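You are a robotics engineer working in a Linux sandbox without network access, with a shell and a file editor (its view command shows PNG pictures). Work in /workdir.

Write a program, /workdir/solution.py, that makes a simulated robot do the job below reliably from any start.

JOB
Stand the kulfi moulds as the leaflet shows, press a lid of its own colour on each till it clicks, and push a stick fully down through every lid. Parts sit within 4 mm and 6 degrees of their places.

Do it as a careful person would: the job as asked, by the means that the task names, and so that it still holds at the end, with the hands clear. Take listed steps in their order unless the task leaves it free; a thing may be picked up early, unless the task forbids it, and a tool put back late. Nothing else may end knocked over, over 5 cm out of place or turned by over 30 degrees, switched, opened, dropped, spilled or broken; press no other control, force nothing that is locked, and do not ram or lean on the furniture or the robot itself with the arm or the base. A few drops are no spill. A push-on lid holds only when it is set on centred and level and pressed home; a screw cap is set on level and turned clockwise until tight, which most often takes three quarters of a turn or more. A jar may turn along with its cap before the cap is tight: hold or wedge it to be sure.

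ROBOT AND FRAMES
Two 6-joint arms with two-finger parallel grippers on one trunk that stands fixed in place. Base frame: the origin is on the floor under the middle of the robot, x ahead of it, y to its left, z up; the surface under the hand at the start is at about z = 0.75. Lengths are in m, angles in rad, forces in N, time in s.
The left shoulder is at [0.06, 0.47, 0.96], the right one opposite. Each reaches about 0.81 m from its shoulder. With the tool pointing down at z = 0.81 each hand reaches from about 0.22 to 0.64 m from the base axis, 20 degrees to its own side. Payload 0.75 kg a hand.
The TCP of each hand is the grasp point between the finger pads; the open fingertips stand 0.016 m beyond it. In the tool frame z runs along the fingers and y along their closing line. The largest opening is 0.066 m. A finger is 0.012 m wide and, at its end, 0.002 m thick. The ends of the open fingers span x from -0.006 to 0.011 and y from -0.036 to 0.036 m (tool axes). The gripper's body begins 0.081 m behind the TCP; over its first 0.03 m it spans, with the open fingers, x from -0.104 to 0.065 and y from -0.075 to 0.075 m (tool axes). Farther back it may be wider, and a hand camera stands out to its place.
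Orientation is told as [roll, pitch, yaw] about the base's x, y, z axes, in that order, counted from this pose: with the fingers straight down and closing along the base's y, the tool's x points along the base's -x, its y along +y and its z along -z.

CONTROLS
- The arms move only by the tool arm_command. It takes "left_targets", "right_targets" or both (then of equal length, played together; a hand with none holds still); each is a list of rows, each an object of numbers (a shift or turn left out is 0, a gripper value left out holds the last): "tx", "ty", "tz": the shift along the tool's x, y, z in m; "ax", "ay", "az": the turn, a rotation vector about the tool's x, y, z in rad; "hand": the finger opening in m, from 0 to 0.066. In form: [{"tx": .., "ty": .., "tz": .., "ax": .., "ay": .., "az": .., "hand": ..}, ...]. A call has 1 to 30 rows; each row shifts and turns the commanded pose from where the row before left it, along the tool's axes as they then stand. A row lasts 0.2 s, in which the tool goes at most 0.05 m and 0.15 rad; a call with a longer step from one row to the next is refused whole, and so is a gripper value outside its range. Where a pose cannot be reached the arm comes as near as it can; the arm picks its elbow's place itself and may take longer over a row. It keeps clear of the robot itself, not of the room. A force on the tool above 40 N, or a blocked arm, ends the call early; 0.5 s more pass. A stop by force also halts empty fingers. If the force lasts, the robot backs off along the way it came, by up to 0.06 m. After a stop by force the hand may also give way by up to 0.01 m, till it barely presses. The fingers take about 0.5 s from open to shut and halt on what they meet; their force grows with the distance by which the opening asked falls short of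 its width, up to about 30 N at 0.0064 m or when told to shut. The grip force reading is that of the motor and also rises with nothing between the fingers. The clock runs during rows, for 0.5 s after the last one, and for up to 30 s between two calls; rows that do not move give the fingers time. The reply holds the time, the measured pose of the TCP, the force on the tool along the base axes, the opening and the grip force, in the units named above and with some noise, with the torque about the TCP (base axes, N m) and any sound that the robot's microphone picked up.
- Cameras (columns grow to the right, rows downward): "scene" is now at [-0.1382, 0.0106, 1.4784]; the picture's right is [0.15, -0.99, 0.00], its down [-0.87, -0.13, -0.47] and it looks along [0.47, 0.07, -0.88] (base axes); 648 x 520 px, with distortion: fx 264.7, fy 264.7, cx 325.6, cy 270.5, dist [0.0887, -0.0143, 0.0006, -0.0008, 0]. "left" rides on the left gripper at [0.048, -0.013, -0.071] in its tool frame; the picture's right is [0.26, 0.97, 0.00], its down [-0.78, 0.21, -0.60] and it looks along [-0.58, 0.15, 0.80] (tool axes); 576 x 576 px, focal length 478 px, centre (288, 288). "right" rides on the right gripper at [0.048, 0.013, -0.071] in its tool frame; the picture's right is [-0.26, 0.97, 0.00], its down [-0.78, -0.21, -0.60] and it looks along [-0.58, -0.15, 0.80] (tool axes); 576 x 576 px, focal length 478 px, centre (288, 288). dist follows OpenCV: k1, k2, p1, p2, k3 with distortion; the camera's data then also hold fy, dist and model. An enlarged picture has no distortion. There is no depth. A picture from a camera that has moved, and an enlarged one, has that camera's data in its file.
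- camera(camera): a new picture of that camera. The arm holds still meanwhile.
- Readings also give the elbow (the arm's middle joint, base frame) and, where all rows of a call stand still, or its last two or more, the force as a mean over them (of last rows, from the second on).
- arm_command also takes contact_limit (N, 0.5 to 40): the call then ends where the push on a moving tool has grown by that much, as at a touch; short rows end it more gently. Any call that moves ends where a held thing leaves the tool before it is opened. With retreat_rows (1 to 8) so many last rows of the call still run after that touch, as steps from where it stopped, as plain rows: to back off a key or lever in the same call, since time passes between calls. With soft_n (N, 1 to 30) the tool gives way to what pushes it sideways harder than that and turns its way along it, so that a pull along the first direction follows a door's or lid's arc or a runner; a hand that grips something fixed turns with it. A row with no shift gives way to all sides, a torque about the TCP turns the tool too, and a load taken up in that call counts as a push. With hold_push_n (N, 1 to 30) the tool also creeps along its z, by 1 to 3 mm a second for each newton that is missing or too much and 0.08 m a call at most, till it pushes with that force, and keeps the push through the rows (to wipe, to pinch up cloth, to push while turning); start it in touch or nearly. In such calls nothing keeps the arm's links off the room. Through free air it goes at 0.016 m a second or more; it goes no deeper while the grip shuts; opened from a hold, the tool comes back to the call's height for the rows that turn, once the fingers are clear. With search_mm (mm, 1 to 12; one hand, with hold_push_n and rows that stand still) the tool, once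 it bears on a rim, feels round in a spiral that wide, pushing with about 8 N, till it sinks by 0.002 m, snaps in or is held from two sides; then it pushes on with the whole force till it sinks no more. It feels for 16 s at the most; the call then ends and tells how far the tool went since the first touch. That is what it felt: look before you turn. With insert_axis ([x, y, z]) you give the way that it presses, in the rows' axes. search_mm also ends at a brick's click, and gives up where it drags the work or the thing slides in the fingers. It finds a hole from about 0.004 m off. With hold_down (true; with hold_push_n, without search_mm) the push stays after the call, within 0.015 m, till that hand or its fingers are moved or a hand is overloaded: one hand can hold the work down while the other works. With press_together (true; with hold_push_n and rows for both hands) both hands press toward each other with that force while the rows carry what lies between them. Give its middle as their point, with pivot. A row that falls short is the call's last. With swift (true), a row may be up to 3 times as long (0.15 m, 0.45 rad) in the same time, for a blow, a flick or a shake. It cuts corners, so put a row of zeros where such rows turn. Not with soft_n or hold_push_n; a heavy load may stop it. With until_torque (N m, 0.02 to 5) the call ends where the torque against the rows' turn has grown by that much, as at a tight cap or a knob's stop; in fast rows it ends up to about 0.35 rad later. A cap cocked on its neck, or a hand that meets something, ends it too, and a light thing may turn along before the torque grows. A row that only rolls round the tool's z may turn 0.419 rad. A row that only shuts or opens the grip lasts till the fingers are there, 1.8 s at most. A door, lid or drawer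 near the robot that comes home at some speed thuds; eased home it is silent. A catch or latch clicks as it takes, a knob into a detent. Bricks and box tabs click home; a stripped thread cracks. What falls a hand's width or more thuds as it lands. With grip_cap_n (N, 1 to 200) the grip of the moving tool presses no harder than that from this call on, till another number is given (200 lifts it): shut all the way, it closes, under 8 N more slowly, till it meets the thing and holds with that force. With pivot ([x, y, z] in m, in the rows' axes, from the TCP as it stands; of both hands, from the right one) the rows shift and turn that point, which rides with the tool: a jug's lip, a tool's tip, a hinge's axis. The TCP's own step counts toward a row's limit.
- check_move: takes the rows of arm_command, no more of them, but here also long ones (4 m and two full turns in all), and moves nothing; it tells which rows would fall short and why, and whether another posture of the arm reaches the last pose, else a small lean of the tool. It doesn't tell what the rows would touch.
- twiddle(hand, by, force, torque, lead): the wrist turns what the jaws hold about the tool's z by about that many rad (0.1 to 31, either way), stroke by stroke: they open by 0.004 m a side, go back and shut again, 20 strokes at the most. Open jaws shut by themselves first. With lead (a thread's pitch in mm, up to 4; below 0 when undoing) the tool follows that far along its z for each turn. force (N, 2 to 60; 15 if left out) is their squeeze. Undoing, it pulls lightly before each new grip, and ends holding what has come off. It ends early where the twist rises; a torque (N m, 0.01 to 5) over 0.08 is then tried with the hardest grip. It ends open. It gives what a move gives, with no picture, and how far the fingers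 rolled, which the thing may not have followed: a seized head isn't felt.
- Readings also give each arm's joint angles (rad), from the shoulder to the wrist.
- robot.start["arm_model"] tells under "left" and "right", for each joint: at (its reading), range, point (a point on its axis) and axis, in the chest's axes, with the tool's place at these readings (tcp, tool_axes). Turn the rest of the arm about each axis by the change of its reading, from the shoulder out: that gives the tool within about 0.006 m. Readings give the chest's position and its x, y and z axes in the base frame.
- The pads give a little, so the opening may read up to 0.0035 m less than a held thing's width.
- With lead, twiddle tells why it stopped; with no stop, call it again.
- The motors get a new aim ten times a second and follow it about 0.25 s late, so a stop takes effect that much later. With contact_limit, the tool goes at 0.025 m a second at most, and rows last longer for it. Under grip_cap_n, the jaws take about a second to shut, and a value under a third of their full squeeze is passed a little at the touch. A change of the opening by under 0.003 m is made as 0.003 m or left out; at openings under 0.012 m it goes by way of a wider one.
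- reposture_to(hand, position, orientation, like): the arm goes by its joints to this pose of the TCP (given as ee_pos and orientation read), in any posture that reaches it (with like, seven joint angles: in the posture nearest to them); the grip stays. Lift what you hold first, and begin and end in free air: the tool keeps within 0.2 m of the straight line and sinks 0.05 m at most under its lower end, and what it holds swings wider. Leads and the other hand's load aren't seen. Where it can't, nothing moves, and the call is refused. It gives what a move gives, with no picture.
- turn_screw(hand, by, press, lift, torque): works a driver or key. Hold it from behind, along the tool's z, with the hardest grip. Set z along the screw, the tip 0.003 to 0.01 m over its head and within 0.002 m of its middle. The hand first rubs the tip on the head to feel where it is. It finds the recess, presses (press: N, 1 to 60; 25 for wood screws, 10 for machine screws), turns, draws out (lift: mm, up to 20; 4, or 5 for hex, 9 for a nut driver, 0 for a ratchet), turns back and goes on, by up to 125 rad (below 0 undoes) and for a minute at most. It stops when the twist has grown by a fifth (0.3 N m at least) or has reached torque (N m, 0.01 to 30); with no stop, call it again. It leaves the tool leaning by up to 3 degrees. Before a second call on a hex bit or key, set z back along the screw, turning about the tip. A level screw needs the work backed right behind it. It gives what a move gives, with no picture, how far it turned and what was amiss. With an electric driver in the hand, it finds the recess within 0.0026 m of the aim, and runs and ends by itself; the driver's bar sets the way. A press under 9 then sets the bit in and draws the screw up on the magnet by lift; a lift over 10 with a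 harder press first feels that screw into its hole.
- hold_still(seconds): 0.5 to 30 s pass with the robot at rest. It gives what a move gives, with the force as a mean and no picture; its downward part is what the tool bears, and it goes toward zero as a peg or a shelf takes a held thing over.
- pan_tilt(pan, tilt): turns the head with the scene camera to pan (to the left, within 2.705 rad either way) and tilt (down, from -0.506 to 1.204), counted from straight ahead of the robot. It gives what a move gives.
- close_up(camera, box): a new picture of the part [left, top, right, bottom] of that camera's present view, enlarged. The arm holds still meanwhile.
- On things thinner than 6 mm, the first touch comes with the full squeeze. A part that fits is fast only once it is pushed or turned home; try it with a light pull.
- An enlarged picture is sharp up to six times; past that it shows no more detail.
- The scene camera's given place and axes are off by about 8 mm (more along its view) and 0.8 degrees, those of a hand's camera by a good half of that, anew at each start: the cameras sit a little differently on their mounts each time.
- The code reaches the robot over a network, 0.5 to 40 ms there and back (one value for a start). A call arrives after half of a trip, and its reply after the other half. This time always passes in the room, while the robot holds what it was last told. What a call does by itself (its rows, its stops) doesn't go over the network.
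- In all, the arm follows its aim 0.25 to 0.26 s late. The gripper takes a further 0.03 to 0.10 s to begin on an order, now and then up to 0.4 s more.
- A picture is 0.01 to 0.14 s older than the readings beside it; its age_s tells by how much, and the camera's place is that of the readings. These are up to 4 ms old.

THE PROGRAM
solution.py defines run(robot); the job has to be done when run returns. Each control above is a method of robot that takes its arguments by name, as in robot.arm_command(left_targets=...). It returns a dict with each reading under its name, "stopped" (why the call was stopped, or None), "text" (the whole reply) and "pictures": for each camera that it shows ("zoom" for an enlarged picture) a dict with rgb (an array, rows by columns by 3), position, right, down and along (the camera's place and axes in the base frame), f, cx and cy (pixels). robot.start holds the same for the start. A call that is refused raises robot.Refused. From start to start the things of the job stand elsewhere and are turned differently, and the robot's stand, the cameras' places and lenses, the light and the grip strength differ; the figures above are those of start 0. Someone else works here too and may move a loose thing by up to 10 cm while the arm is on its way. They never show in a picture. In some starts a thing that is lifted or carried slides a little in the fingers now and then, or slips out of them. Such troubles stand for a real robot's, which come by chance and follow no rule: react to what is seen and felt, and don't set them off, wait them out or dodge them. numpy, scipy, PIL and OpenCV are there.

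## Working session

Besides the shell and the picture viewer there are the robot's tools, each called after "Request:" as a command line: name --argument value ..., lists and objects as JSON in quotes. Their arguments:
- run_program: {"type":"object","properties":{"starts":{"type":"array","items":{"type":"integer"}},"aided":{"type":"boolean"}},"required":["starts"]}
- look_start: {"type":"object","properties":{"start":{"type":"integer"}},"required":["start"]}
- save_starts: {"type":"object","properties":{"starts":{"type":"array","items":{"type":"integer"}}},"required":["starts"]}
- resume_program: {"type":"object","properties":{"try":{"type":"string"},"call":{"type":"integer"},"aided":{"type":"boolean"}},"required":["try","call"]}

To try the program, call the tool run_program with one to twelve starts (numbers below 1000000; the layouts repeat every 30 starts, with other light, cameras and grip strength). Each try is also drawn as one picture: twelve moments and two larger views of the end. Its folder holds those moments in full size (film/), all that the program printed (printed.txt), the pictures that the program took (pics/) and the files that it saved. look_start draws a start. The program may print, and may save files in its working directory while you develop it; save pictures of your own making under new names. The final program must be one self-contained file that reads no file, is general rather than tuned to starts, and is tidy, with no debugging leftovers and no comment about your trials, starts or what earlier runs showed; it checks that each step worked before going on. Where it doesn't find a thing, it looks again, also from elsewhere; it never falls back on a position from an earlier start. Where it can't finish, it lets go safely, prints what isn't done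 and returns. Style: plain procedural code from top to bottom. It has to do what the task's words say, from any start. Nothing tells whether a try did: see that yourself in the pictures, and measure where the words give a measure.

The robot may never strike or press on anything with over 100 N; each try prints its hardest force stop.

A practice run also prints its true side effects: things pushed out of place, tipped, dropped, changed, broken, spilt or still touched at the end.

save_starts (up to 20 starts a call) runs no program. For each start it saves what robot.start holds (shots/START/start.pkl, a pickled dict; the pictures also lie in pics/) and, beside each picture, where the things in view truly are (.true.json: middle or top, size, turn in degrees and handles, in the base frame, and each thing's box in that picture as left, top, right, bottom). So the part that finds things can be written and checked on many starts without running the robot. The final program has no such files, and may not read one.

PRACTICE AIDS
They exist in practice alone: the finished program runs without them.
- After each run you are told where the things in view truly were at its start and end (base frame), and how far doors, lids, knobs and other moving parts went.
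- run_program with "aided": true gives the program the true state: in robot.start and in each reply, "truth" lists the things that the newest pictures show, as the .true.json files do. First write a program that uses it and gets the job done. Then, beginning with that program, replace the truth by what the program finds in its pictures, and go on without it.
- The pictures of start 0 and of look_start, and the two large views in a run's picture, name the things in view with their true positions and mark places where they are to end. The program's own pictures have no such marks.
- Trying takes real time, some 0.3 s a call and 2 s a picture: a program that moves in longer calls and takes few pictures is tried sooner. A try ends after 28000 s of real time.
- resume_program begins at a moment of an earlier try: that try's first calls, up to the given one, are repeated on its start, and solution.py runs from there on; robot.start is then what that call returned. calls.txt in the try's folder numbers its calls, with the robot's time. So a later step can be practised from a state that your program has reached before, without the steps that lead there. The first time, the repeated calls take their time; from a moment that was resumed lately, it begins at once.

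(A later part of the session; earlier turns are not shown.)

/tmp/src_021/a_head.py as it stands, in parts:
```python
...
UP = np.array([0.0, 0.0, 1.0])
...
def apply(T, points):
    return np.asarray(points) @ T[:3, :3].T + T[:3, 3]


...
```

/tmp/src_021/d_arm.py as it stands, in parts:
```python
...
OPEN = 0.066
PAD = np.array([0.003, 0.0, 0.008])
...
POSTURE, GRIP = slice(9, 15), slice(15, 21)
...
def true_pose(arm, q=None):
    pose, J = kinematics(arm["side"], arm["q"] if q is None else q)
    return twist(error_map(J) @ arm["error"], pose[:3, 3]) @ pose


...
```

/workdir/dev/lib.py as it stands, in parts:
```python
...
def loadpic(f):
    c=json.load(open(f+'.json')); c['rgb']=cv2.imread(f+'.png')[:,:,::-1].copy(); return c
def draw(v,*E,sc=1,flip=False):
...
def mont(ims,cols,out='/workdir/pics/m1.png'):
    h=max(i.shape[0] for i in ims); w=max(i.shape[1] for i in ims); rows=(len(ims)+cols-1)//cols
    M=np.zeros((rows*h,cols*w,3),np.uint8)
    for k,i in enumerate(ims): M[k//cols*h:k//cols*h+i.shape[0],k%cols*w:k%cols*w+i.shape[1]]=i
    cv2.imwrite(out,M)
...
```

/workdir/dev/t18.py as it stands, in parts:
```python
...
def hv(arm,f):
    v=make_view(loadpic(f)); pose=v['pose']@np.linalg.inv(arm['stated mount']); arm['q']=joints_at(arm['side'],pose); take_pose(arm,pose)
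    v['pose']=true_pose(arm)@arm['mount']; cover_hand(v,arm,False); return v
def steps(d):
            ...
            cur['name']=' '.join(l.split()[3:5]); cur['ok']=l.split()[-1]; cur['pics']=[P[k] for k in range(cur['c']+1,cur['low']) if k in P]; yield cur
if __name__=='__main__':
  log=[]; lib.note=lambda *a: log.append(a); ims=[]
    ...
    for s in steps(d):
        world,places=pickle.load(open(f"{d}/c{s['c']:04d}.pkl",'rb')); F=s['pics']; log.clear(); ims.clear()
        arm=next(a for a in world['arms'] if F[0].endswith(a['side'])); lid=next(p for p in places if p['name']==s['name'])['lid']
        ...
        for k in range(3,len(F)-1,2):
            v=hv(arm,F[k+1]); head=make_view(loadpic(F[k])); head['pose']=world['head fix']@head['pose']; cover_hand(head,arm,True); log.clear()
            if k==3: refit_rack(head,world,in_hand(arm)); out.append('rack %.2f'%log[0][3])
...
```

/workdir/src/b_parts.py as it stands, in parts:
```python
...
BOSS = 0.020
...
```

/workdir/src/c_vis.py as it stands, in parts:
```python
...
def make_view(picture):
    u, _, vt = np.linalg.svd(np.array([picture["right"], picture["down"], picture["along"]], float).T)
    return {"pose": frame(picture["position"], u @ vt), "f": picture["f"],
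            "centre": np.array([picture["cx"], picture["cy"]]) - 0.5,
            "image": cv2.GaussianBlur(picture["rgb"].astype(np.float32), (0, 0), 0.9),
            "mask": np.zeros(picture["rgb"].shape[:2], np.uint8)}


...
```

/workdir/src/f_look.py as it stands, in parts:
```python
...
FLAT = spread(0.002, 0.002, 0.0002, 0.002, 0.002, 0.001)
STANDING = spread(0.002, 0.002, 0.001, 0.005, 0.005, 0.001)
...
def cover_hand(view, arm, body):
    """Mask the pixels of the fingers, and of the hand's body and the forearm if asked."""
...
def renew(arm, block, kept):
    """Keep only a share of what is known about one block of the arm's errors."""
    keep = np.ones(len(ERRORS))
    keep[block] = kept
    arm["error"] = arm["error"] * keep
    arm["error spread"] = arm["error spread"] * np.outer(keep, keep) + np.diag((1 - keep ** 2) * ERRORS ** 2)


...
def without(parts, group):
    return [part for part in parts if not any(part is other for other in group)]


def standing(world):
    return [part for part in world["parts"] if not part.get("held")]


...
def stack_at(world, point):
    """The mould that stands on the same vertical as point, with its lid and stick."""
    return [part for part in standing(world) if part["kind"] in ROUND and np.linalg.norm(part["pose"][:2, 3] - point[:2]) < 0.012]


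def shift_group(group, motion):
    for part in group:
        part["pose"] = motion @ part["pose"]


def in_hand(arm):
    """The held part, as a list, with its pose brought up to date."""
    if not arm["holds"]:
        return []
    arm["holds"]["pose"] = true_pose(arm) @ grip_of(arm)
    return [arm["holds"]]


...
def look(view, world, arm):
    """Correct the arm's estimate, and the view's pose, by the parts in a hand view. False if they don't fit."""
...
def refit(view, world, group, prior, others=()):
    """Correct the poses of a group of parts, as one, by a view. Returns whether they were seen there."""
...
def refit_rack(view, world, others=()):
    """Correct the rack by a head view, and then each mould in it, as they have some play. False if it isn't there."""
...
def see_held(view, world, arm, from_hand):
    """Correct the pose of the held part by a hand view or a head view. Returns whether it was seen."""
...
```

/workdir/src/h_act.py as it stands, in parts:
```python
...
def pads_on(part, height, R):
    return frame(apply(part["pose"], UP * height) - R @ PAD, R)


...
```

```bash
cd /workdir && sed -n '689,745p' runs/023_start94/log.txt | cut -c1-170; sed -n '960,990p' runs/023_start94/log.txt | cut -c1-170; cat dev/an4.py
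```

```text
[613] CHECKPOINT t=0 wall=2602 cpu=139
[613] PLAN stick None right 19.99 0.07 1.211 [ 0.4 -1.1 1.8 0.4 0.5 -1.0] False
[616] look r 898 0.4816 [-1.1 1.9 1.4 0.6 4.2 -7.0] [0.2 0.2 0.1]
[616] look r 897 0.4838 [-1.1 1.9 1.4 0.8 4.3 -7.0] [0.2 0.2 0.1]
[616] look r 902 0.5017 [-0.9 2.0 0.4 5.3 3.2 -6.8] [0.2 0.3 0.2]
[616] refit stick 78 0.8974 [-1.9 -1.9 1.7 -2.5 -0.5 -0.0] [0.8 1.0 0.4]
[619] look r 380 0.5952 [ -0.6  0.7 -0.6  3.3 -0.3 -12.9] [0.3 0.3 0.4]
[619] refit stick 64 0.9688 [-1.8 -1.7 0.0 -2.9 -1.6 0.0] [0.5 0.5 1.0]
[622] settle True 3 [ 0.1 -0.7 0.8]
[625] held True 53 0.8113 [ -0.3  0.8 -0.2 -16.9 30.4  4.0] [0.7 0.8 1.4]
[627] refit rack 1057 0.6443 [-0.0 -0.2 -0.0 0.0 0.0 -1.1] [0.2 0.1 0.2]
[628] look r 423 0.5259 [ 0.5 1.4 0.4 -5.4 -2.3 4.5] [0.5 0.5 0.3]
[628] look r 424 0.5388 [ 0.5 1.4 0.4 -5.5 -2.0 4.7] [0.5 0.5 0.3]
[628] look r 423 0.4753 [ 1.0 -0.7 0.2 4.6 1.0 8.6] [0.5 0.7 0.3]
[628] refit lid 130 0.9615 [-0.3 -0.4 -0.0 0.0 0.1 0.0] [0.3 0.2 0.2]
[628] refit lid 26 0.8462 [ 1.0 -0.3 -0.0 -0.3 0.1 0.0] [0.6 0.3 0.9]
[628] held True 52 0.6154 [ 0.1 0.0 -0.1 -1.1 0.3 -2.6] [0.9 0.5 1.4]
[628] held False 49 0.9388 [ 1.3 1.2 1.4 0.7 -1.5 -0.2] [2.1 0.5 2.0]
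[628] hover 0 True [-1.3 -6.1 21.2] grip [ -0.6  0.6  0.3 -18.4 31.6  5.1]
[628] TRUTH bamboo stick est-true [ 7.2 13.4 0.6] base [ 8.0 13.4 -0.1] tilt 2 est tilt 0.4551 [0.897, 1.032]
[632] settle True 4 [-0.5 -0.1 -0.1]
[634] look r 411 0.5547 [ 1.3 0.4 0.1 11.6 -3.5 -0.3] [0.3 0.3 0.3]
[634] refit lid 116 0.9052 [-1.0 0.3 -0.0 0.0 0.2 -0.0] [0.2 0.1 0.2]
[634] refit lid 47 0.7447 [ 0.8 -0.7 0.2 -0.5 -0.3 0.0] [0.5 0.3 0.7]
[634] held True 52 0.6346 [ 0.1 0.1 -0.1 -0.8 -0.2 -1.5] [0.8 0.4 1.2]
[634] held False 52 0.03846 [ 0.1 0.1 -0.0 -0.9 1.1 -0.2] [0.8 0.4 1.2]
[634] hover 1 True [-2.2 -1.5 -0.8] grip [ -0.5  0.6  0.4 -16.7 29.4  6.3]
[634] TRUTH bamboo stick est-true [ 4.8 12.2 -0.3] base [ 7.9 13.0 0.1] tilt 1 est tilt 0.6893 [0.876, 1.011]
[641] settle True 7 [ 0.4 0.1 -0.3]
[643] look r 416 0.5649 [-0.0 0.4 0.1 0.0 0.7 -0.4] [0.3 0.3 0.2]
[643] refit lid 117 0.9145 [-1.0 0.7 -0.0 0.0 0.2 -0.0] [0.2 0.1 0.2]
[643] refit lid 39 0.7436 [ 1.0 -1.1 0.1 -0.3 -0.0 0.0] [0.6 0.3 0.8]
[643] held True 52 0.7308 [ 0.1 0.1 -0.1 -0.4 -0.1 -2.0] [0.7 0.4 1.2]
[643] held False 51 0.1961 [-0.0 0.0 -1.2 3.5 -7.4 0.3] [0.7 0.4 0.6]
[643] hover 2 True [ 0.1 -0.3 -0.6] grip [ -0.6  0.6  0.6 -15.7 30.0  8.0]
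[643] TRUTH bamboo stick est-true [ 5.1 12.3 0.0] base [ 8.0 12.6 0.2] tilt 2 est tilt 0.05027 [0.876, 1.011]
[644] lower [2.0 2.9 9.0]
[644] STEP stick near middle 0 False
[649] confirm rack [569.7 -39.9 759.0] 0.5428 1 [ 0.1 0.2 0.0 -0.0 0.1 -2.3]
[649] scan rack [51.4 37.6 36.8 33.9 33.8 31.0 29.5 28.7]
[649] confirm rack [567.5 -37.5 759.0] 0.541 1 [ 2.3 -2.2 0.0 -0.0 0.1 -0.5]
[650] confirm rack [ 567.5 -117.5 759.0] 0.4089 0.9955 [ 1.8 -0.4 -0.0  0.0  0.1 -12.2]
[651] confirm rack [567.5 37.5 759.0] 0.3327 1 [ 1.9 1.6 -0.0 -0.0 0.0 4.4]
[652] confirm rack [487.5 -37.5 759.0] 0.3149 0.9963 [ 5.0 -3.1 0.0 0.0 0.0 24.3]
[653] confirm rack [647.5 -32.5 759.0] 0.2993 1 [ -0.8 -2.4 -0.0 -0.0 -0.0 -86.6]
[654] confirm mould block [538.8 314.3 759.1] 0.9811 1 [ 0.0 -0.0 -0.0 0.0 0.1 -0.1]
[655] confirm stick block [ 439.1 -222.2 759.0] 0.7778 1 [ -2.2  0.4 -0.0 -0.0 -0.0 -22.5]
[656] confirm leaflet [833.2 60.2 759.0] 0.7051 1 [ 0.1 -0.0 0.0 -0.0 0.0 0.2]
[656] confirm stick [ 437.5 -161.9 765.0] 0.6842 0.6726 [-0.1 0.3 -0.0 0.1 -0.1 0.0]
[656] confirm stick [ 436.9 -201.5 765.0] 0.7237 0.6726 [-0.1 0.2 -0.0 0.1 -0.0 0.0]
[656] scan mould [70.1 54.9 54.2 50.3 49.6 49.6 49.4 49.3]
[656] confirm mould [547.5 -42.5 759.0] 0.3602 1 [-13.3  3.2 -0.0 -0.0 -0.0  0.0]
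[656] confirm mould [ 547.5 -122.5 759.0] 0.4783 1 [-13.2  3.5 -0.0 -0.0 -0.0  0.0]
[656] confirm mould [532.5 37.5 759.0] 0.4161 1 [ 0.4 1.5 0.0 0.0 -0.0 -0.0]
[656] confirm mould [ 632.5 -117.5 759.0] 0.2857 1 [-0.8 -2.8 -0.0 0.0 -0.0 -0.0]
[656] confirm mould [632.5 -42.5 759.0] 0.2733 1 [-1.0 4.5 -0.0 0.0 0.0 -0.0]
[656] confirm mould [499.3 239.1 759.0] 0.04237 0.7329 [ 0.3 0.4 0.0 -0.0 0.0 0.0]
[680] confirm mould [206.9 318.1 815.1] 0.3869 1 [ -1.1 -0.2 -0.4 -38.4 -3.8 74.5]
[680] confirm mould [266.9 238.1 815.1] 0.2919 1 [ 1.1 -4.3 -0.5 -33.4 30.8 -96.2]
[680] confirm mould [206.9 268.1 815.1] 0.3869 1 [ -1.4  4.5  0.9  2.8 -13.4 91.9]
[680] confirm mould [211.9 338.1 815.1] 0.3942 1 [ -6.3  1.0 -0.3 17.8 -18.7 100.7]
[680] confirm mould [221.9 378.1 815.1] 0.2733 1 [ 4.4  0.3  0.8 -64.7 26.3 15.0]
[680] scan mould [77.7 74.4 57.7 51.4 49.0 48.5 48.4 48.3]
[680] confirm mould [492.2 -41.6 819.0] 0.4099 1 [-14.1  4.0 -0.0 -0.0 -0.0 -0.0]
[680] confirm mould [ 492.2 -111.6 819.0] 0.3478 1 [-13.7  1.5 -0.0  0.0 -0.0 -0.0]
[680] confirm mould [477.2 33.4 819.0] 0.4161 1 [ 0.1 0.3 -0.0 -0.0 0.0 -0.0]
[680] confirm mould [687.2 -91.6 819.0] 0.36 0.9317 [-4.8 -3.5 -0.0 0.0 -0.0 -0.0]
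[680] confirm mould [687.2 -66.6 819.0] 0.3046 0.9317 [-4.8 -3.0 -0.0 0.0 -0.0 -0.0]
[680] scan mould [23.0 22.9 19.8 19.6 18.9 18.9 18.8 18.5]
[681] confirm mould [416.9 193.1 804.1] 0.1242 1 [ 0.4 2.6 0.0 -0.0 0.0 0.0]
[681] confirm mould [221.9 333.1 804.1] 0.2027 0.9193 [-1.0 -4.9 -0.0 0.0 0.0 -0.0]
[681] confirm mould [206.9 283.1 804.1] 0.1554 0.9193 [ 3.5 1.3 0.0 -0.0 0.0 0.0]
[681] confirm mould [256.9 198.1 804.1] 0.2297 0.9193 [ 4.4 -0.9 0.0 0.0 0.0 -0.0]
[681] confirm mould [271.9 338.1 804.1] 0.1419 0.9193 [-1.0 -1.0 -0.0 0.0 0.0 0.0]
[681] confirm stick [ 442.0 -122.3 765.0] 0.1184 0.6726 [ 0.4 2.3 0.0 -0.3 0.0 -0.0]
[681] confirm stick [ 440.0 -242.3 765.0] 0.02632 0.6726 [-0.0 -0.0 0.0 0.0 -0.0 0.0]
[681] confirm stick [ 439.3 -282.3 765.0] 0.03947 0.6726 [ 0.0 0.0 -0.0 -0.0 0.0 -0.0]
[681] confirm stick [ 438.6 -322.3 765.0] 0.03947 0.6726 [ 0.0 0.1 -0.0 -0.0 0.0 -0.0]
[681] confirm stick [530.6 38.1 782.0] 0.5 0.4071 [ 0.8 0.9 0.0 -0.1 0.1 0.0]
[681] confirm stick [530.7 -39.9 782.0] 0.2292 0.4248 [-1.5 -3.1 -0.0 0.3 -0.2 -0.0]
[681] confirm stick [ 608.9 -117.8 781.9] 0.1458 0.4248 [-0.5 -3.7 -0.0 0.4 -0.1 -0.0]
[681] confirm stick [ 530.9 -117.9 781.9] 0.3478 0.4071 [ 0.6 -0.5 0.0 0.1 0.1 0.0]
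[681] SURVEY False [6, 0, 1]
[681] CHECKPOINT t=0 wall=3048 cpu=243
[683] refit rack 36 0 [0.0 0.0 0.0 0.0 0.0 0.0] [6.0 6.0 0.2]
[683] STEP stick near middle 1 False
[688] confirm rack [574.7 -39.1 759.0] 0.8133 0.5829 [-3.9 0.0 0.0 0.0 -0.0 1.5]
[689] confirm mould block [274.4 250.6 759.1] 0.7547 1 [-3.3 -4.3 0.0 -0.0 -0.0 0.8]
import re,glob,sys,numpy as np
for kind in ('bamboo stick','kulfi lid'):
  print(kind)
  for d in sorted(glob.glob(f'runs/{sys.argv[1]}_start*')):
    L=open(d+'/log.txt').read().split('\n'); out=[]
    for k,l in enumerate(L):
        if kind in l and 'TRUTH' in l and 'base [' in l:
            nxt=[x for x in L[k+1:k+3] if x]
            if nxt and 'lower' in nxt[0]:
                e,b=[np.array(x.split(),float) for x in re.findall(r'(?:true|base) \[([^\]]*)\]',l)]; r=e-b
                r[1]=(r[1]+39)%78-39; r[0]=(r[0]+39)%78-39
                h=[x for x in L[k-3:k] if 'held False' in x]; sh=float(h[-1].split()[4]) if h else -1
                out.append('(%.1f,%.1f,%.1f|%.1f)'%(*r,sh))
    print(d[-3:],' '.join(out))
```

```bash
cd /workdir && ls runs/023_start94/d06[1-4]* ; cd dev; python3 - <<'E'
from lib import *
d='/workdir/runs/023_start94/'
fs=[sorted(glob.glob(d+p))[0] for p in ('d0616*look*','d0643*look*','d0649*confirm*','d0643*held*')]+[sorted(glob.glob(d+'d0643*held*'))[1]]
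ims=[cv2.imread(f) for f in fs]
mont(ims,3,'/workdir/pics/m1.png')
E
```

```text
runs/023_start94/d0613_60_look.jpg
runs/023_start94/d0613_61_refit.jpg
runs/023_start94/d0616_62_look.jpg
runs/023_start94/d0616_63_refit.jpg
runs/023_start94/d0619_64_look.jpg
runs/023_start94/d0619_65_refit.jpg
runs/023_start94/d0625_66_held.jpg
runs/023_start94/d0627_67_refit.jpg
runs/023_start94/d0628_68_look.jpg
runs/023_start94/d0628_69_refit.jpg
runs/023_start94/d0628_70_refit.jpg
runs/023_start94/d0628_71_held.jpg
runs/023_start94/d0628_72_held.jpg
runs/023_start94/d0634_73_look.jpg
runs/023_start94/d0634_74_refit.jpg
runs/023_start94/d0634_75_refit.jpg
runs/023_start94/d0634_76_held.jpg
runs/023_start94/d0634_77_held.jpg
runs/023_start94/d0643_78_look.jpg
runs/023_start94/d0643_79_refit.jpg
runs/023_start94/d0643_80_refit.jpg
runs/023_start94/d0643_81_held.jpg
runs/023_start94/d0643_82_held.jpg
runs/023_start94/d0649_83_confirm.jpg
runs/023_start94/d0649_84_confirm.jpg
```

View /workdir/pics/m1.png

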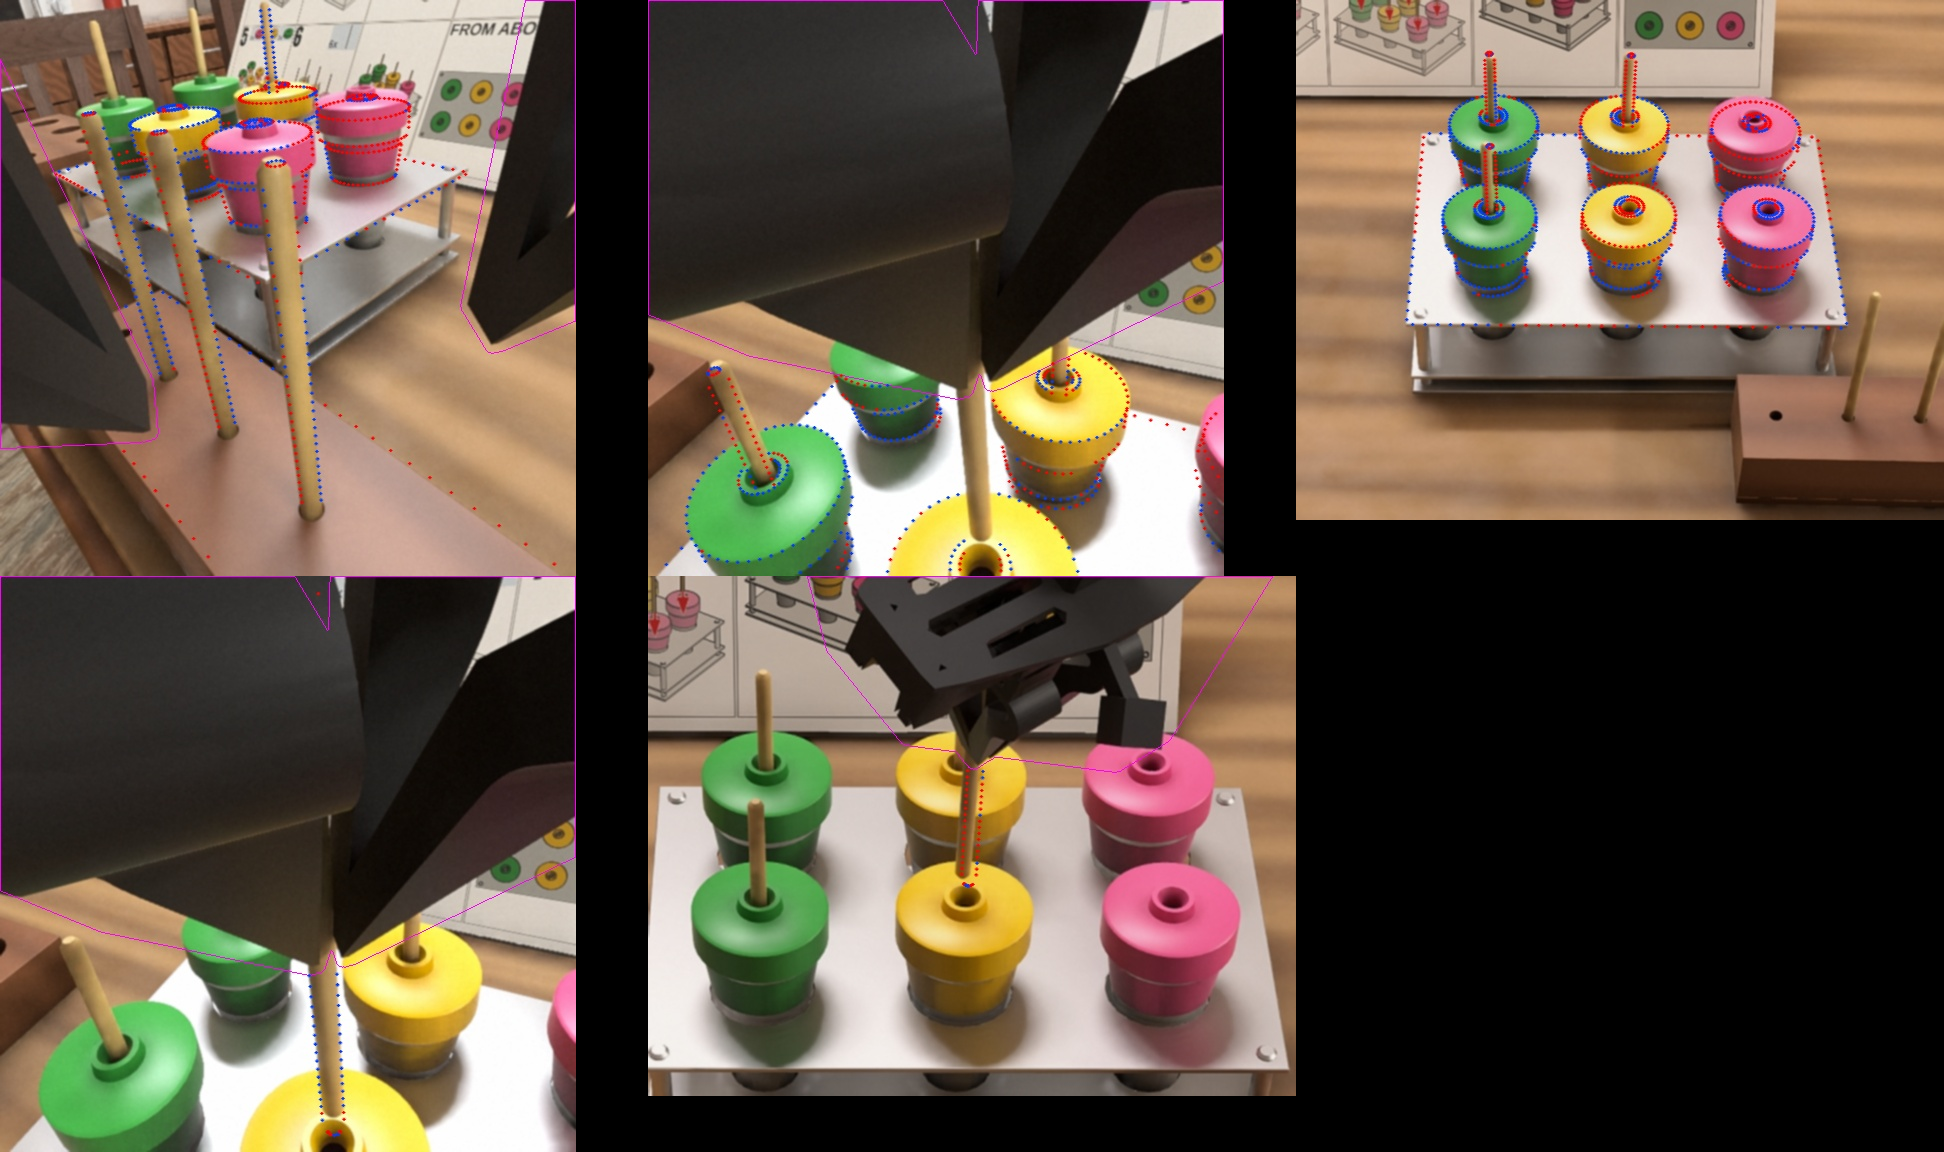

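```bash
cd /workdir/dev && cat > t19.py <<'E'
# replay of the stick estimation, compared with the logged truth
from t18 import *
def truths(d):
    L=open(d+'/log.txt').read().split('\n'); out={}
    for k,l in enumerate(L):
        if 'TRUTH bamboo' in l and 'base [' in l and ' hover ' in L[k-1]:
            e,b=[np.array(x.split(),float) for x in re.findall(r'(?:true|base) \[([^\]]*)\]',l)]; r=e-b
            r[:2]=(r[:2]+39)%78-39
            m=np.array(re.findall(r'\[([^\]]*)\]',L[k-1])[1].split(),float)
            out[int(l[1:l.index(']')])]=(m-r,float(re.findall(r'\] tilt (\S+)',l)[0]),float(re.findall(r'est tilt (\S+)',l)[0]))
    return out
def kf(head,view,world,arm,base):
    seen=look(view,world,arm)
    stack=stack_at(world,base['pose'][:3,3]); refit(head,world,stack,FLAT,in_hand(arm)); before=base['pose']
    refit(view,world,[base],STANDING,in_hand(arm)); motion=base['pose']@np.linalg.inv(before)
    shift_group(without(stack,[base]),motion); head['pose']=motion@head['pose']
    a=see_held(view,world,arm,True); b=see_held(head,world,arm,False)
    return a,b
def replay(d,s,fn,log):
    world,places=pickle.load(open(f"{d}/c{s['c']:04d}.pkl",'rb')); F=s['pics']
    arm=next(a for a in world['arms'] if F[0].endswith(a['side'])); lid=next(p for p in places if p['name']==s['name'])['lid']
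    height=float(s['plans'][0].split()[6]); arm['opening']=OPEN; v=hv(arm,F[0]); look(v,world,arm)
    stick=lambda: min((p for p in standing(world) if p['kind']=='stick'),key=lambda p:np.linalg.norm(p['pose'][:2,3]-pad[:2]))
    a2=dict(arm); hv(a2,F[1]); pad=apply(true_pose(a2),PAD); stick=stick(); refit(v,world,[stick],STANDING)
    arm['opening']=.026; v=hv(arm,F[1]); look(v,world,arm); refit(v,world,[stick],STANDING)
    arm['grip']=np.linalg.inv(pads_on(stick,height,true_pose(arm)[:3,:3]))@stick['pose']; renew(arm,GRIP,0); arm['holds']=stick; stick['held']=True; arm['opening']=.0045
    see_held(hv(arm,F[2]),world,arm,True)
    for k in range(3,len(F)-1,2):
        v=hv(arm,F[k+1]); head=make_view(loadpic(F[k])); head['pose']=world['head fix']@head['pose']; cover_hand(head,arm,True)
        if k==3: refit_rack(head,world,in_hand(arm))
        log.clear(); fn(head,v,world,arm,lid)
    P=in_hand(arm)[0]['pose']; goal=apply(lid['pose'],UP*(BOSS+.007))
    az=P[:3,3]-v['pose'][:3,3]; az=az*[1,1,0]/np.hypot(*az[:2]); B=np.array([az,np.cross(UP,az),UP])
    return B,(P[:3,3]-goal)*1000,(apply(P,UP*.0675)-goal-UP*.0675)*1000,np.degrees(np.arccos(P[2,2])),arm
if __name__=='__main__':
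  log=[]; lib.note=lambda *a: log.append(a)
  for d in sys.argv[1:]:
    T=truths(d)
    for s in steps(d):
        t=T[max(k for k in T if k<s['low'])]; out=[]
        for fn in (kf,take_aim):
            B,foot,c,tilt,arm=replay(d,s,fn,log)
            sh=' '.join('%.1f'%a[3] for a in log if a[0] in('line_up','held'))
            out.append('[c-err %4.1f %4.1f %4.1f foot %4.1f %4.1f t%.1f|%s]'%(*B@(c-t[0]),*(B@foot)[:2],tilt,sh))
        print(d[-3:],s['c'],arm['side'][0],s['plans'][0].split()[5][:2],s['ok'][0],'true %4.1f %4.1f t%d'%(*(B@t[0])[:2],t[1]),*out,flush=True)
E
(python3 t19.py ../runs/023_start{90,91,94,98} > /tmp/a.txt 2>&1 &) ; python3 t19.py ../runs/023_start{99,100,101} > /tmp/b.txt 2>&1; sleep 20; cat /tmp/a.txt /tmp/b.txt
```

```text
t90 391 l 20 T true  3.1  2.7 t2 [c-err -4.0 -1.3  0.6 foot  0.3  0.9 t1.2|0.7 0.5] [c-err -0.8 -1.1  0.6 foot  3.6  1.0 t1.3|0.7 1.0 0.8 1.0 0.9]
t90 423 l 28 F true  3.8  0.8 t1 [c-err -2.6 -0.4 -2.9 foot  2.8 -0.7 t1.7|0.8 0.4] [c-err -5.0 -0.4 -0.3 foot  4.0 -0.5 t4.5|0.2 0.9 1.0 0.8 1.0 0.9]
t91 405 r 20 F true  2.2 -0.0 t2 [c-err -2.1  0.2 -2.1 foot  0.6  0.2 t0.5|0.6 0.0] [c-err  1.9  0.5  1.7 foot  4.2  0.3 t0.2|0.6 0.8 0.8 0.9 0.9]
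t91 464 r 20 F true  5.9  0.3 t3 [c-err -6.2  0.4  0.8 foot  1.0  0.5 t1.1|0.6 0.3] [c-err  0.2  0.2  0.8 foot  7.6  0.3 t1.2|0.9 1.0 0.7 0.8 0.9]
t94 481 l 41 T true  1.0  0.3 t2 [c-err -1.0 -0.0 -1.1 foot -0.2  0.3 t0.2|1.0 1.0] [c-err -19.7 -2.5  7.0 foot -1.9 -0.7 t14.4|0.4 0.5 0.9 1.0 0.0 1.0 0.9]
t94 524 r 35 T true  3.6  0.1 t3 [c-err -2.3 -0.7 -0.7 foot  0.5 -0.6 t0.7|1.0 0.7] [c-err -4.8 -0.2  4.3 foot -0.2 -0.6 t0.9|0.4 0.6 1.0 1.0 1.0 1.0 0.9]
t94 574 r 40 T true  3.8 -3.0 t1 [c-err -4.8  3.5  2.5 foot  0.0 -0.4 t1.1|1.0 1.0] [c-err -6.9  8.2  2.5 foot -7.1  4.0 t3.6|0.2 1.0 1.0 0.0 1.0 0.9]
t94 613 r 19 F true  2.7 -1.4 t2 [c-err -0.2  0.4 -3.1 foot  1.7 -0.5 t0.8|0.7 0.5] [c-err -1.1 -0.1  2.4 foot  4.3 -0.9 t2.3|0.7 1.0 0.8 0.9 0.9]
t94 827 r 20 T true  0.4 -1.4 t1 [c-err -0.9  0.7 -1.5 foot  1.4 -0.7 t1.6|0.9 0.5] [c-err -0.8  1.0  0.4 foot  0.9 -0.6 t1.1|0.8 0.9 0.8 0.7 0.8]
t94 884 r 20 T true  4.5 -0.2 t1 [c-err -2.1  0.5 -1.8 foot  1.2  0.1 t1.1|0.8 0.6] [c-err -0.7 -0.1  0.1 foot  3.4 -0.3 t0.4|0.9 0.9 0.6 0.9 0.9]
t98 502 r 58 T true  2.3 -1.2 t1 [c-err -2.4  0.4  0.1 foot  0.0 -0.4 t0.3|1.0 1.0] [c-err -9.8  2.0 -2.3 foot -8.0  0.9 t0.4|0.4 0.9 1.0 0.0 0.9 0.9]
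t98 545 r 41 T true  1.6  1.8 t2 [c-err -0.3 -1.8 -1.1 foot  0.5 -0.1 t0.6|1.0 0.9] [c-err -10.1  3.2  1.1 foot -6.2  5.2 t1.9|0.6 1.0 0.0 0.8 1.0]
t98 592 r 45 T true  1.8 -0.6 t1 [c-err -1.8  1.1  1.7 foot  0.2  0.6 t0.2|1.0 1.0] [c-err -4.3  1.6  0.9 foot  0.0  0.9 t2.1|0.4 0.7 1.0 0.0 1.0 0.9]
t98 631 r 27 T true  3.5 -0.2 t2 [c-err -4.5  1.0  1.8 foot -4.5  0.2 t3.0|0.9 0.5] [c-err  1.2  0.9  1.5 foot  0.9  0.2 t3.3|0.9 1.0 0.8 0.9 0.9]
t98 695 r 35 T true  1.8 -3.1 t2 [c-err -1.9  3.5  1.9 foot -0.3  0.1 t0.6|1.0 1.0] [c-err -10.7  7.8  4.1 foot -6.8  4.4 t1.8|0.3 0.4 0.9 1.0 0.0 1.0 0.9]
t98 742 r 20 F true  5.4 -0.2 t1 [c-err -2.9 -1.0  0.9 foot  0.9 -0.5 t1.5|0.8 0.1] [c-err  1.8 -0.9  1.1 foot  6.0 -0.5 t1.2|0.8 1.0 0.8 0.7 0.9]
t99 538 r 48 T true  0.7 -0.6 t0 [c-err -0.4  0.5  0.4 foot  0.2 -0.2 t0.2|1.0 1.0] [c-err -4.2  2.5 -1.5 foot -3.5  2.0 t0.1|0.2 1.0 1.0 0.0 0.7 0.9]
t99 574 r 28 T true  2.5 -0.1 t2 [c-err -0.9  0.2 -0.7 foot  1.1  0.2 t0.4|1.0 0.6] [c-err -0.6  0.1 -0.1 foot -0.3  0.1 t1.8|1.0 1.0 1.0 0.8 0.9]
t99 619 r 36 T true  1.6 -1.0 t1 [c-err -1.2  1.1  1.2 foot -0.1 -0.0 t0.6|0.9 1.0] [c-err -4.6  3.7  2.2 foot -3.9  2.3 t0.8|0.3 1.0 1.0 0.0 1.0 0.9]
t99 653 r 20 F true  3.0 -1.5 t0 [c-err -1.7  1.4 -2.5 foot  1.1 -0.2 t0.2|0.8 0.7] [c-err -2.1  0.9  2.3 foot  2.4 -0.6 t1.2|0.8 1.0 0.9 0.8 0.9]
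t99 740 r 27 T true  0.5 -0.1 t0 [c-err -0.6  0.5  0.5 foot  0.6  0.6 t0.6|1.0 0.9] [c-err -3.8  3.3  0.1 foot -4.0  3.4 t0.6|0.3 1.0 1.0 0.0 0.9 0.9]
t99 776 r 20 T true  3.0 -0.3 t1 [c-err -1.6  1.5 -0.3 foot -0.1  0.4 t1.5|0.8 0.7] [c-err -1.9  0.8  2.0 foot  1.3  0.1 t0.4|0.7 1.0 0.7 1.0 0.9]
100 493 l 55 T true -0.1  0.1 t0 [c-err -0.3 -0.1 -0.0 foot -0.4  0.2 t0.2|0.8 1.0] [c-err -4.8 -4.9  1.7 foot -6.0 -3.3 t1.6|0.2 0.6 1.0 0.0 0.8 0.9]
100 538 r 51 T true  2.6 -1.5 t0 [c-err -2.5  0.6  1.8 foot -0.0 -1.0 t0.1|1.0 0.5] [c-err -1.0 -1.9  1.5 foot  3.2 -3.0 t1.3|0.8 1.0 0.0 0.7 0.9]
100 580 r 53 T true -0.4 -0.6 t0 [c-err  0.9 -0.4 -0.7 foot  0.5 -0.6 t0.3|1.0 1.0] [c-err  0.0 -1.0 -1.8 foot  1.4 -1.1 t1.5|1.0 1.0 0.0 1.0 0.9]
100 614 r 35 F true  7.5 -2.9 t2 [c-err -5.1  2.1  2.0 foot  1.4 -0.6 t0.9|1.0 0.9] [c-err -18.4  3.6  5.3 foot  1.3 -0.5 t10.4|0.2 0.5 0.9 0.9 0.0 1.0 0.9]
100 705 r 40 T true  1.6 -1.6 t0 [c-err -0.9  1.4  1.7 foot  0.4 -0.2 t0.3|1.0 1.0] [c-err -13.9  1.0  1.4 foot  1.7 -0.9 t12.0|0.3 0.5 0.9 1.0 0.0 1.0 0.9]
100 740 r 28 T true  4.2 -3.2 t2 [c-err -0.2  1.2 -0.7 foot  3.2 -1.5 t0.9|1.0 0.7] [c-err  1.1  0.4 -0.1 foot  1.1 -1.2 t3.8|0.3 0.7 1.0 0.8 1.0 0.9]
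101 468 r 28 T true  0.6  0.5 t2 [c-err  0.6 -0.6 -4.6 foot  1.7 -0.3 t0.5|0.8 0.5] [c-err -0.1 -0.1  1.0 foot  2.9 -0.3 t2.1|0.8 1.0 0.8 0.9 0.9]
101 515 r 20 T true  4.1  0.8 t0 [c-err -2.4 -0.4 -1.1 foot  1.1  0.4 t0.4|0.8 0.3] [c-err -0.0 -0.6  1.1 foot  3.5  0.2 t0.5|0.8 1.0 0.8 1.0 0.9]
101 550 r 20 T true  4.6  0.1 t1 [c-err -4.8  0.2  0.9 foot -0.1 -0.1 t0.3|0.6 0.4] [c-err  0.2 -0.0  0.9 foot  4.9 -0.3 t0.3|0.9 1.0 0.8 1.0 0.9]
101 585 r 20 T true  4.0  0.6 t2 [c-err -2.8  0.2  1.0 foot  0.0  0.5 t1.0|0.7 0.5] [c-err -2.0 -0.4  1.4 foot  1.1 -0.0 t0.8|0.7 0.8 0.8 0.8 0.9]
101 649 r 20 F true  7.3 -0.5 t0 [c-err -6.5  1.2  0.9 foot  0.5  0.6 t0.3|0.9 0.3] [c-err -3.3  1.3  2.3 foot  5.9  0.7 t1.7|0.8 1.0 0.8 0.9 0.9]
```

```bash
cd /workdir/dev && cat > /tmp/dbg.py <<'E'
import sys; sys.path.insert(0,'/workdir/dev')
from t19 import *
log=[]; lib.note=lambda *a: (log.append(a),print(*a))
ims=[]; lib.show=lambda tag,v,e: ims.append(draw(v,e,flip=v['image'].shape[0]==576)) if tag=='line' else None
d='../runs/023_start99'
s=next(s for s in steps(d) if s['c']==538)
replay(d,s,take_aim,log); mont(ims[:4]+ims[-4:],4)
E
python3 /tmp/dbg.py | grep -v "^refit mould" | cut -c1-150; python3 -c "
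import json,glob
f=sorted(glob.glob('/workdir/shots/*/pics/*scene*.true.json'))[0]
for t in json.load(open(f)):
    if 'stick' in t['name']: print(t); break"
```

```text
look r 384 0.7105263157894737 [-0.4655  0.4159 -0.652  -8.9161 -8.6362 -6.6866] [0.1966 0.2023 0.3188]
refit stick 60 0.8333333333333334 [ 0.0465  0.6619 -0.0006 -3.457   2.7981 -0.    ] [1.552  1.1639 1.    ]
look r 124 0.9516129032258065 [ 0.3226 -0.1128  0.6311 -0.2324  8.0591  2.6444] [0.3729 0.2894 0.3846]
refit stick 63 0.9206349206349206 [-0.2781  0.2104  0.     -0.1494  0.6533 -0.0001] [1.4071 1.0918 1.    ]
held True 40 0.925 [ 0.6878  0.0419  0.0268 19.9795 -4.5314  5.582 ] [1.0458 0.846  1.4997]
refit rack 1049 0.775023832221163 [-0.0917 -0.0514 -0.0183 -0.0051 -0.0074  0.2584] [0.2303 0.0808 0.1862]
refit lid 144 0.8680555555555556 [-0.049  -0.1166 -0.0082  0.0581  0.0596  0.    ] [0.3168 0.1666 0.1982]
look: few points
refit lid 0 0.0 [0. 0. 0. 0. 0. 0.] [2. 2. 1.]
held True 39 1.0 [-0.3545 -0.21   -0.0223  5.3797 -8.8224 -1.5432] [1.1421 0.5707 1.4996]
line_up stick 40 1.0 [-0.7322 -0.2088  0.0041]
line_up lid 0 0.0 [0. 0. 0.]
line_up stick 38 0.8421052631578947 [1.0751 1.4366 1.0325]
line_up lid 130 0.8846153846153846 [ 0.2107  0.004  -0.1584]
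line_up error 1 [0.136  1.4782 0.    ]
look: few points
refit lid 0 0.0 [0. 0. 0. 0. 0. 0.] [2. 2. 1.]
held True 38 0.18421052631578946 [-0.0369 -0.0169  0.0012 -0.279   0.5617  0.9178] [1.1336 0.5676 1.4995]
held True 36 0.9444444444444444 [ -4.3347  -3.5678  -0.6524   0.6419   4.5832 -11.0623] [1.4626 0.739  2.4945]
line_up stick 38 0.9736842105263158 [ 0.4782  0.1355 -0.0081]
line_up lid 0 0.0 [0. 0. 0.]
line_up stick 28 0.8571428571428571 [3.1729 3.9456 3.4945]
line_up lid 109 0.926605504587156 [ 0.2629  0.0109 -0.2276]
line_up error 1 [0.3929 4.1153 0.    ]Traceback (most recent call last):
  File "<string>", line 5, in <module>
    if 'stick' in t['name']: print(t); break
                  ~^^^^^^^^
TypeError: string indices must be integers, not 'str'
```

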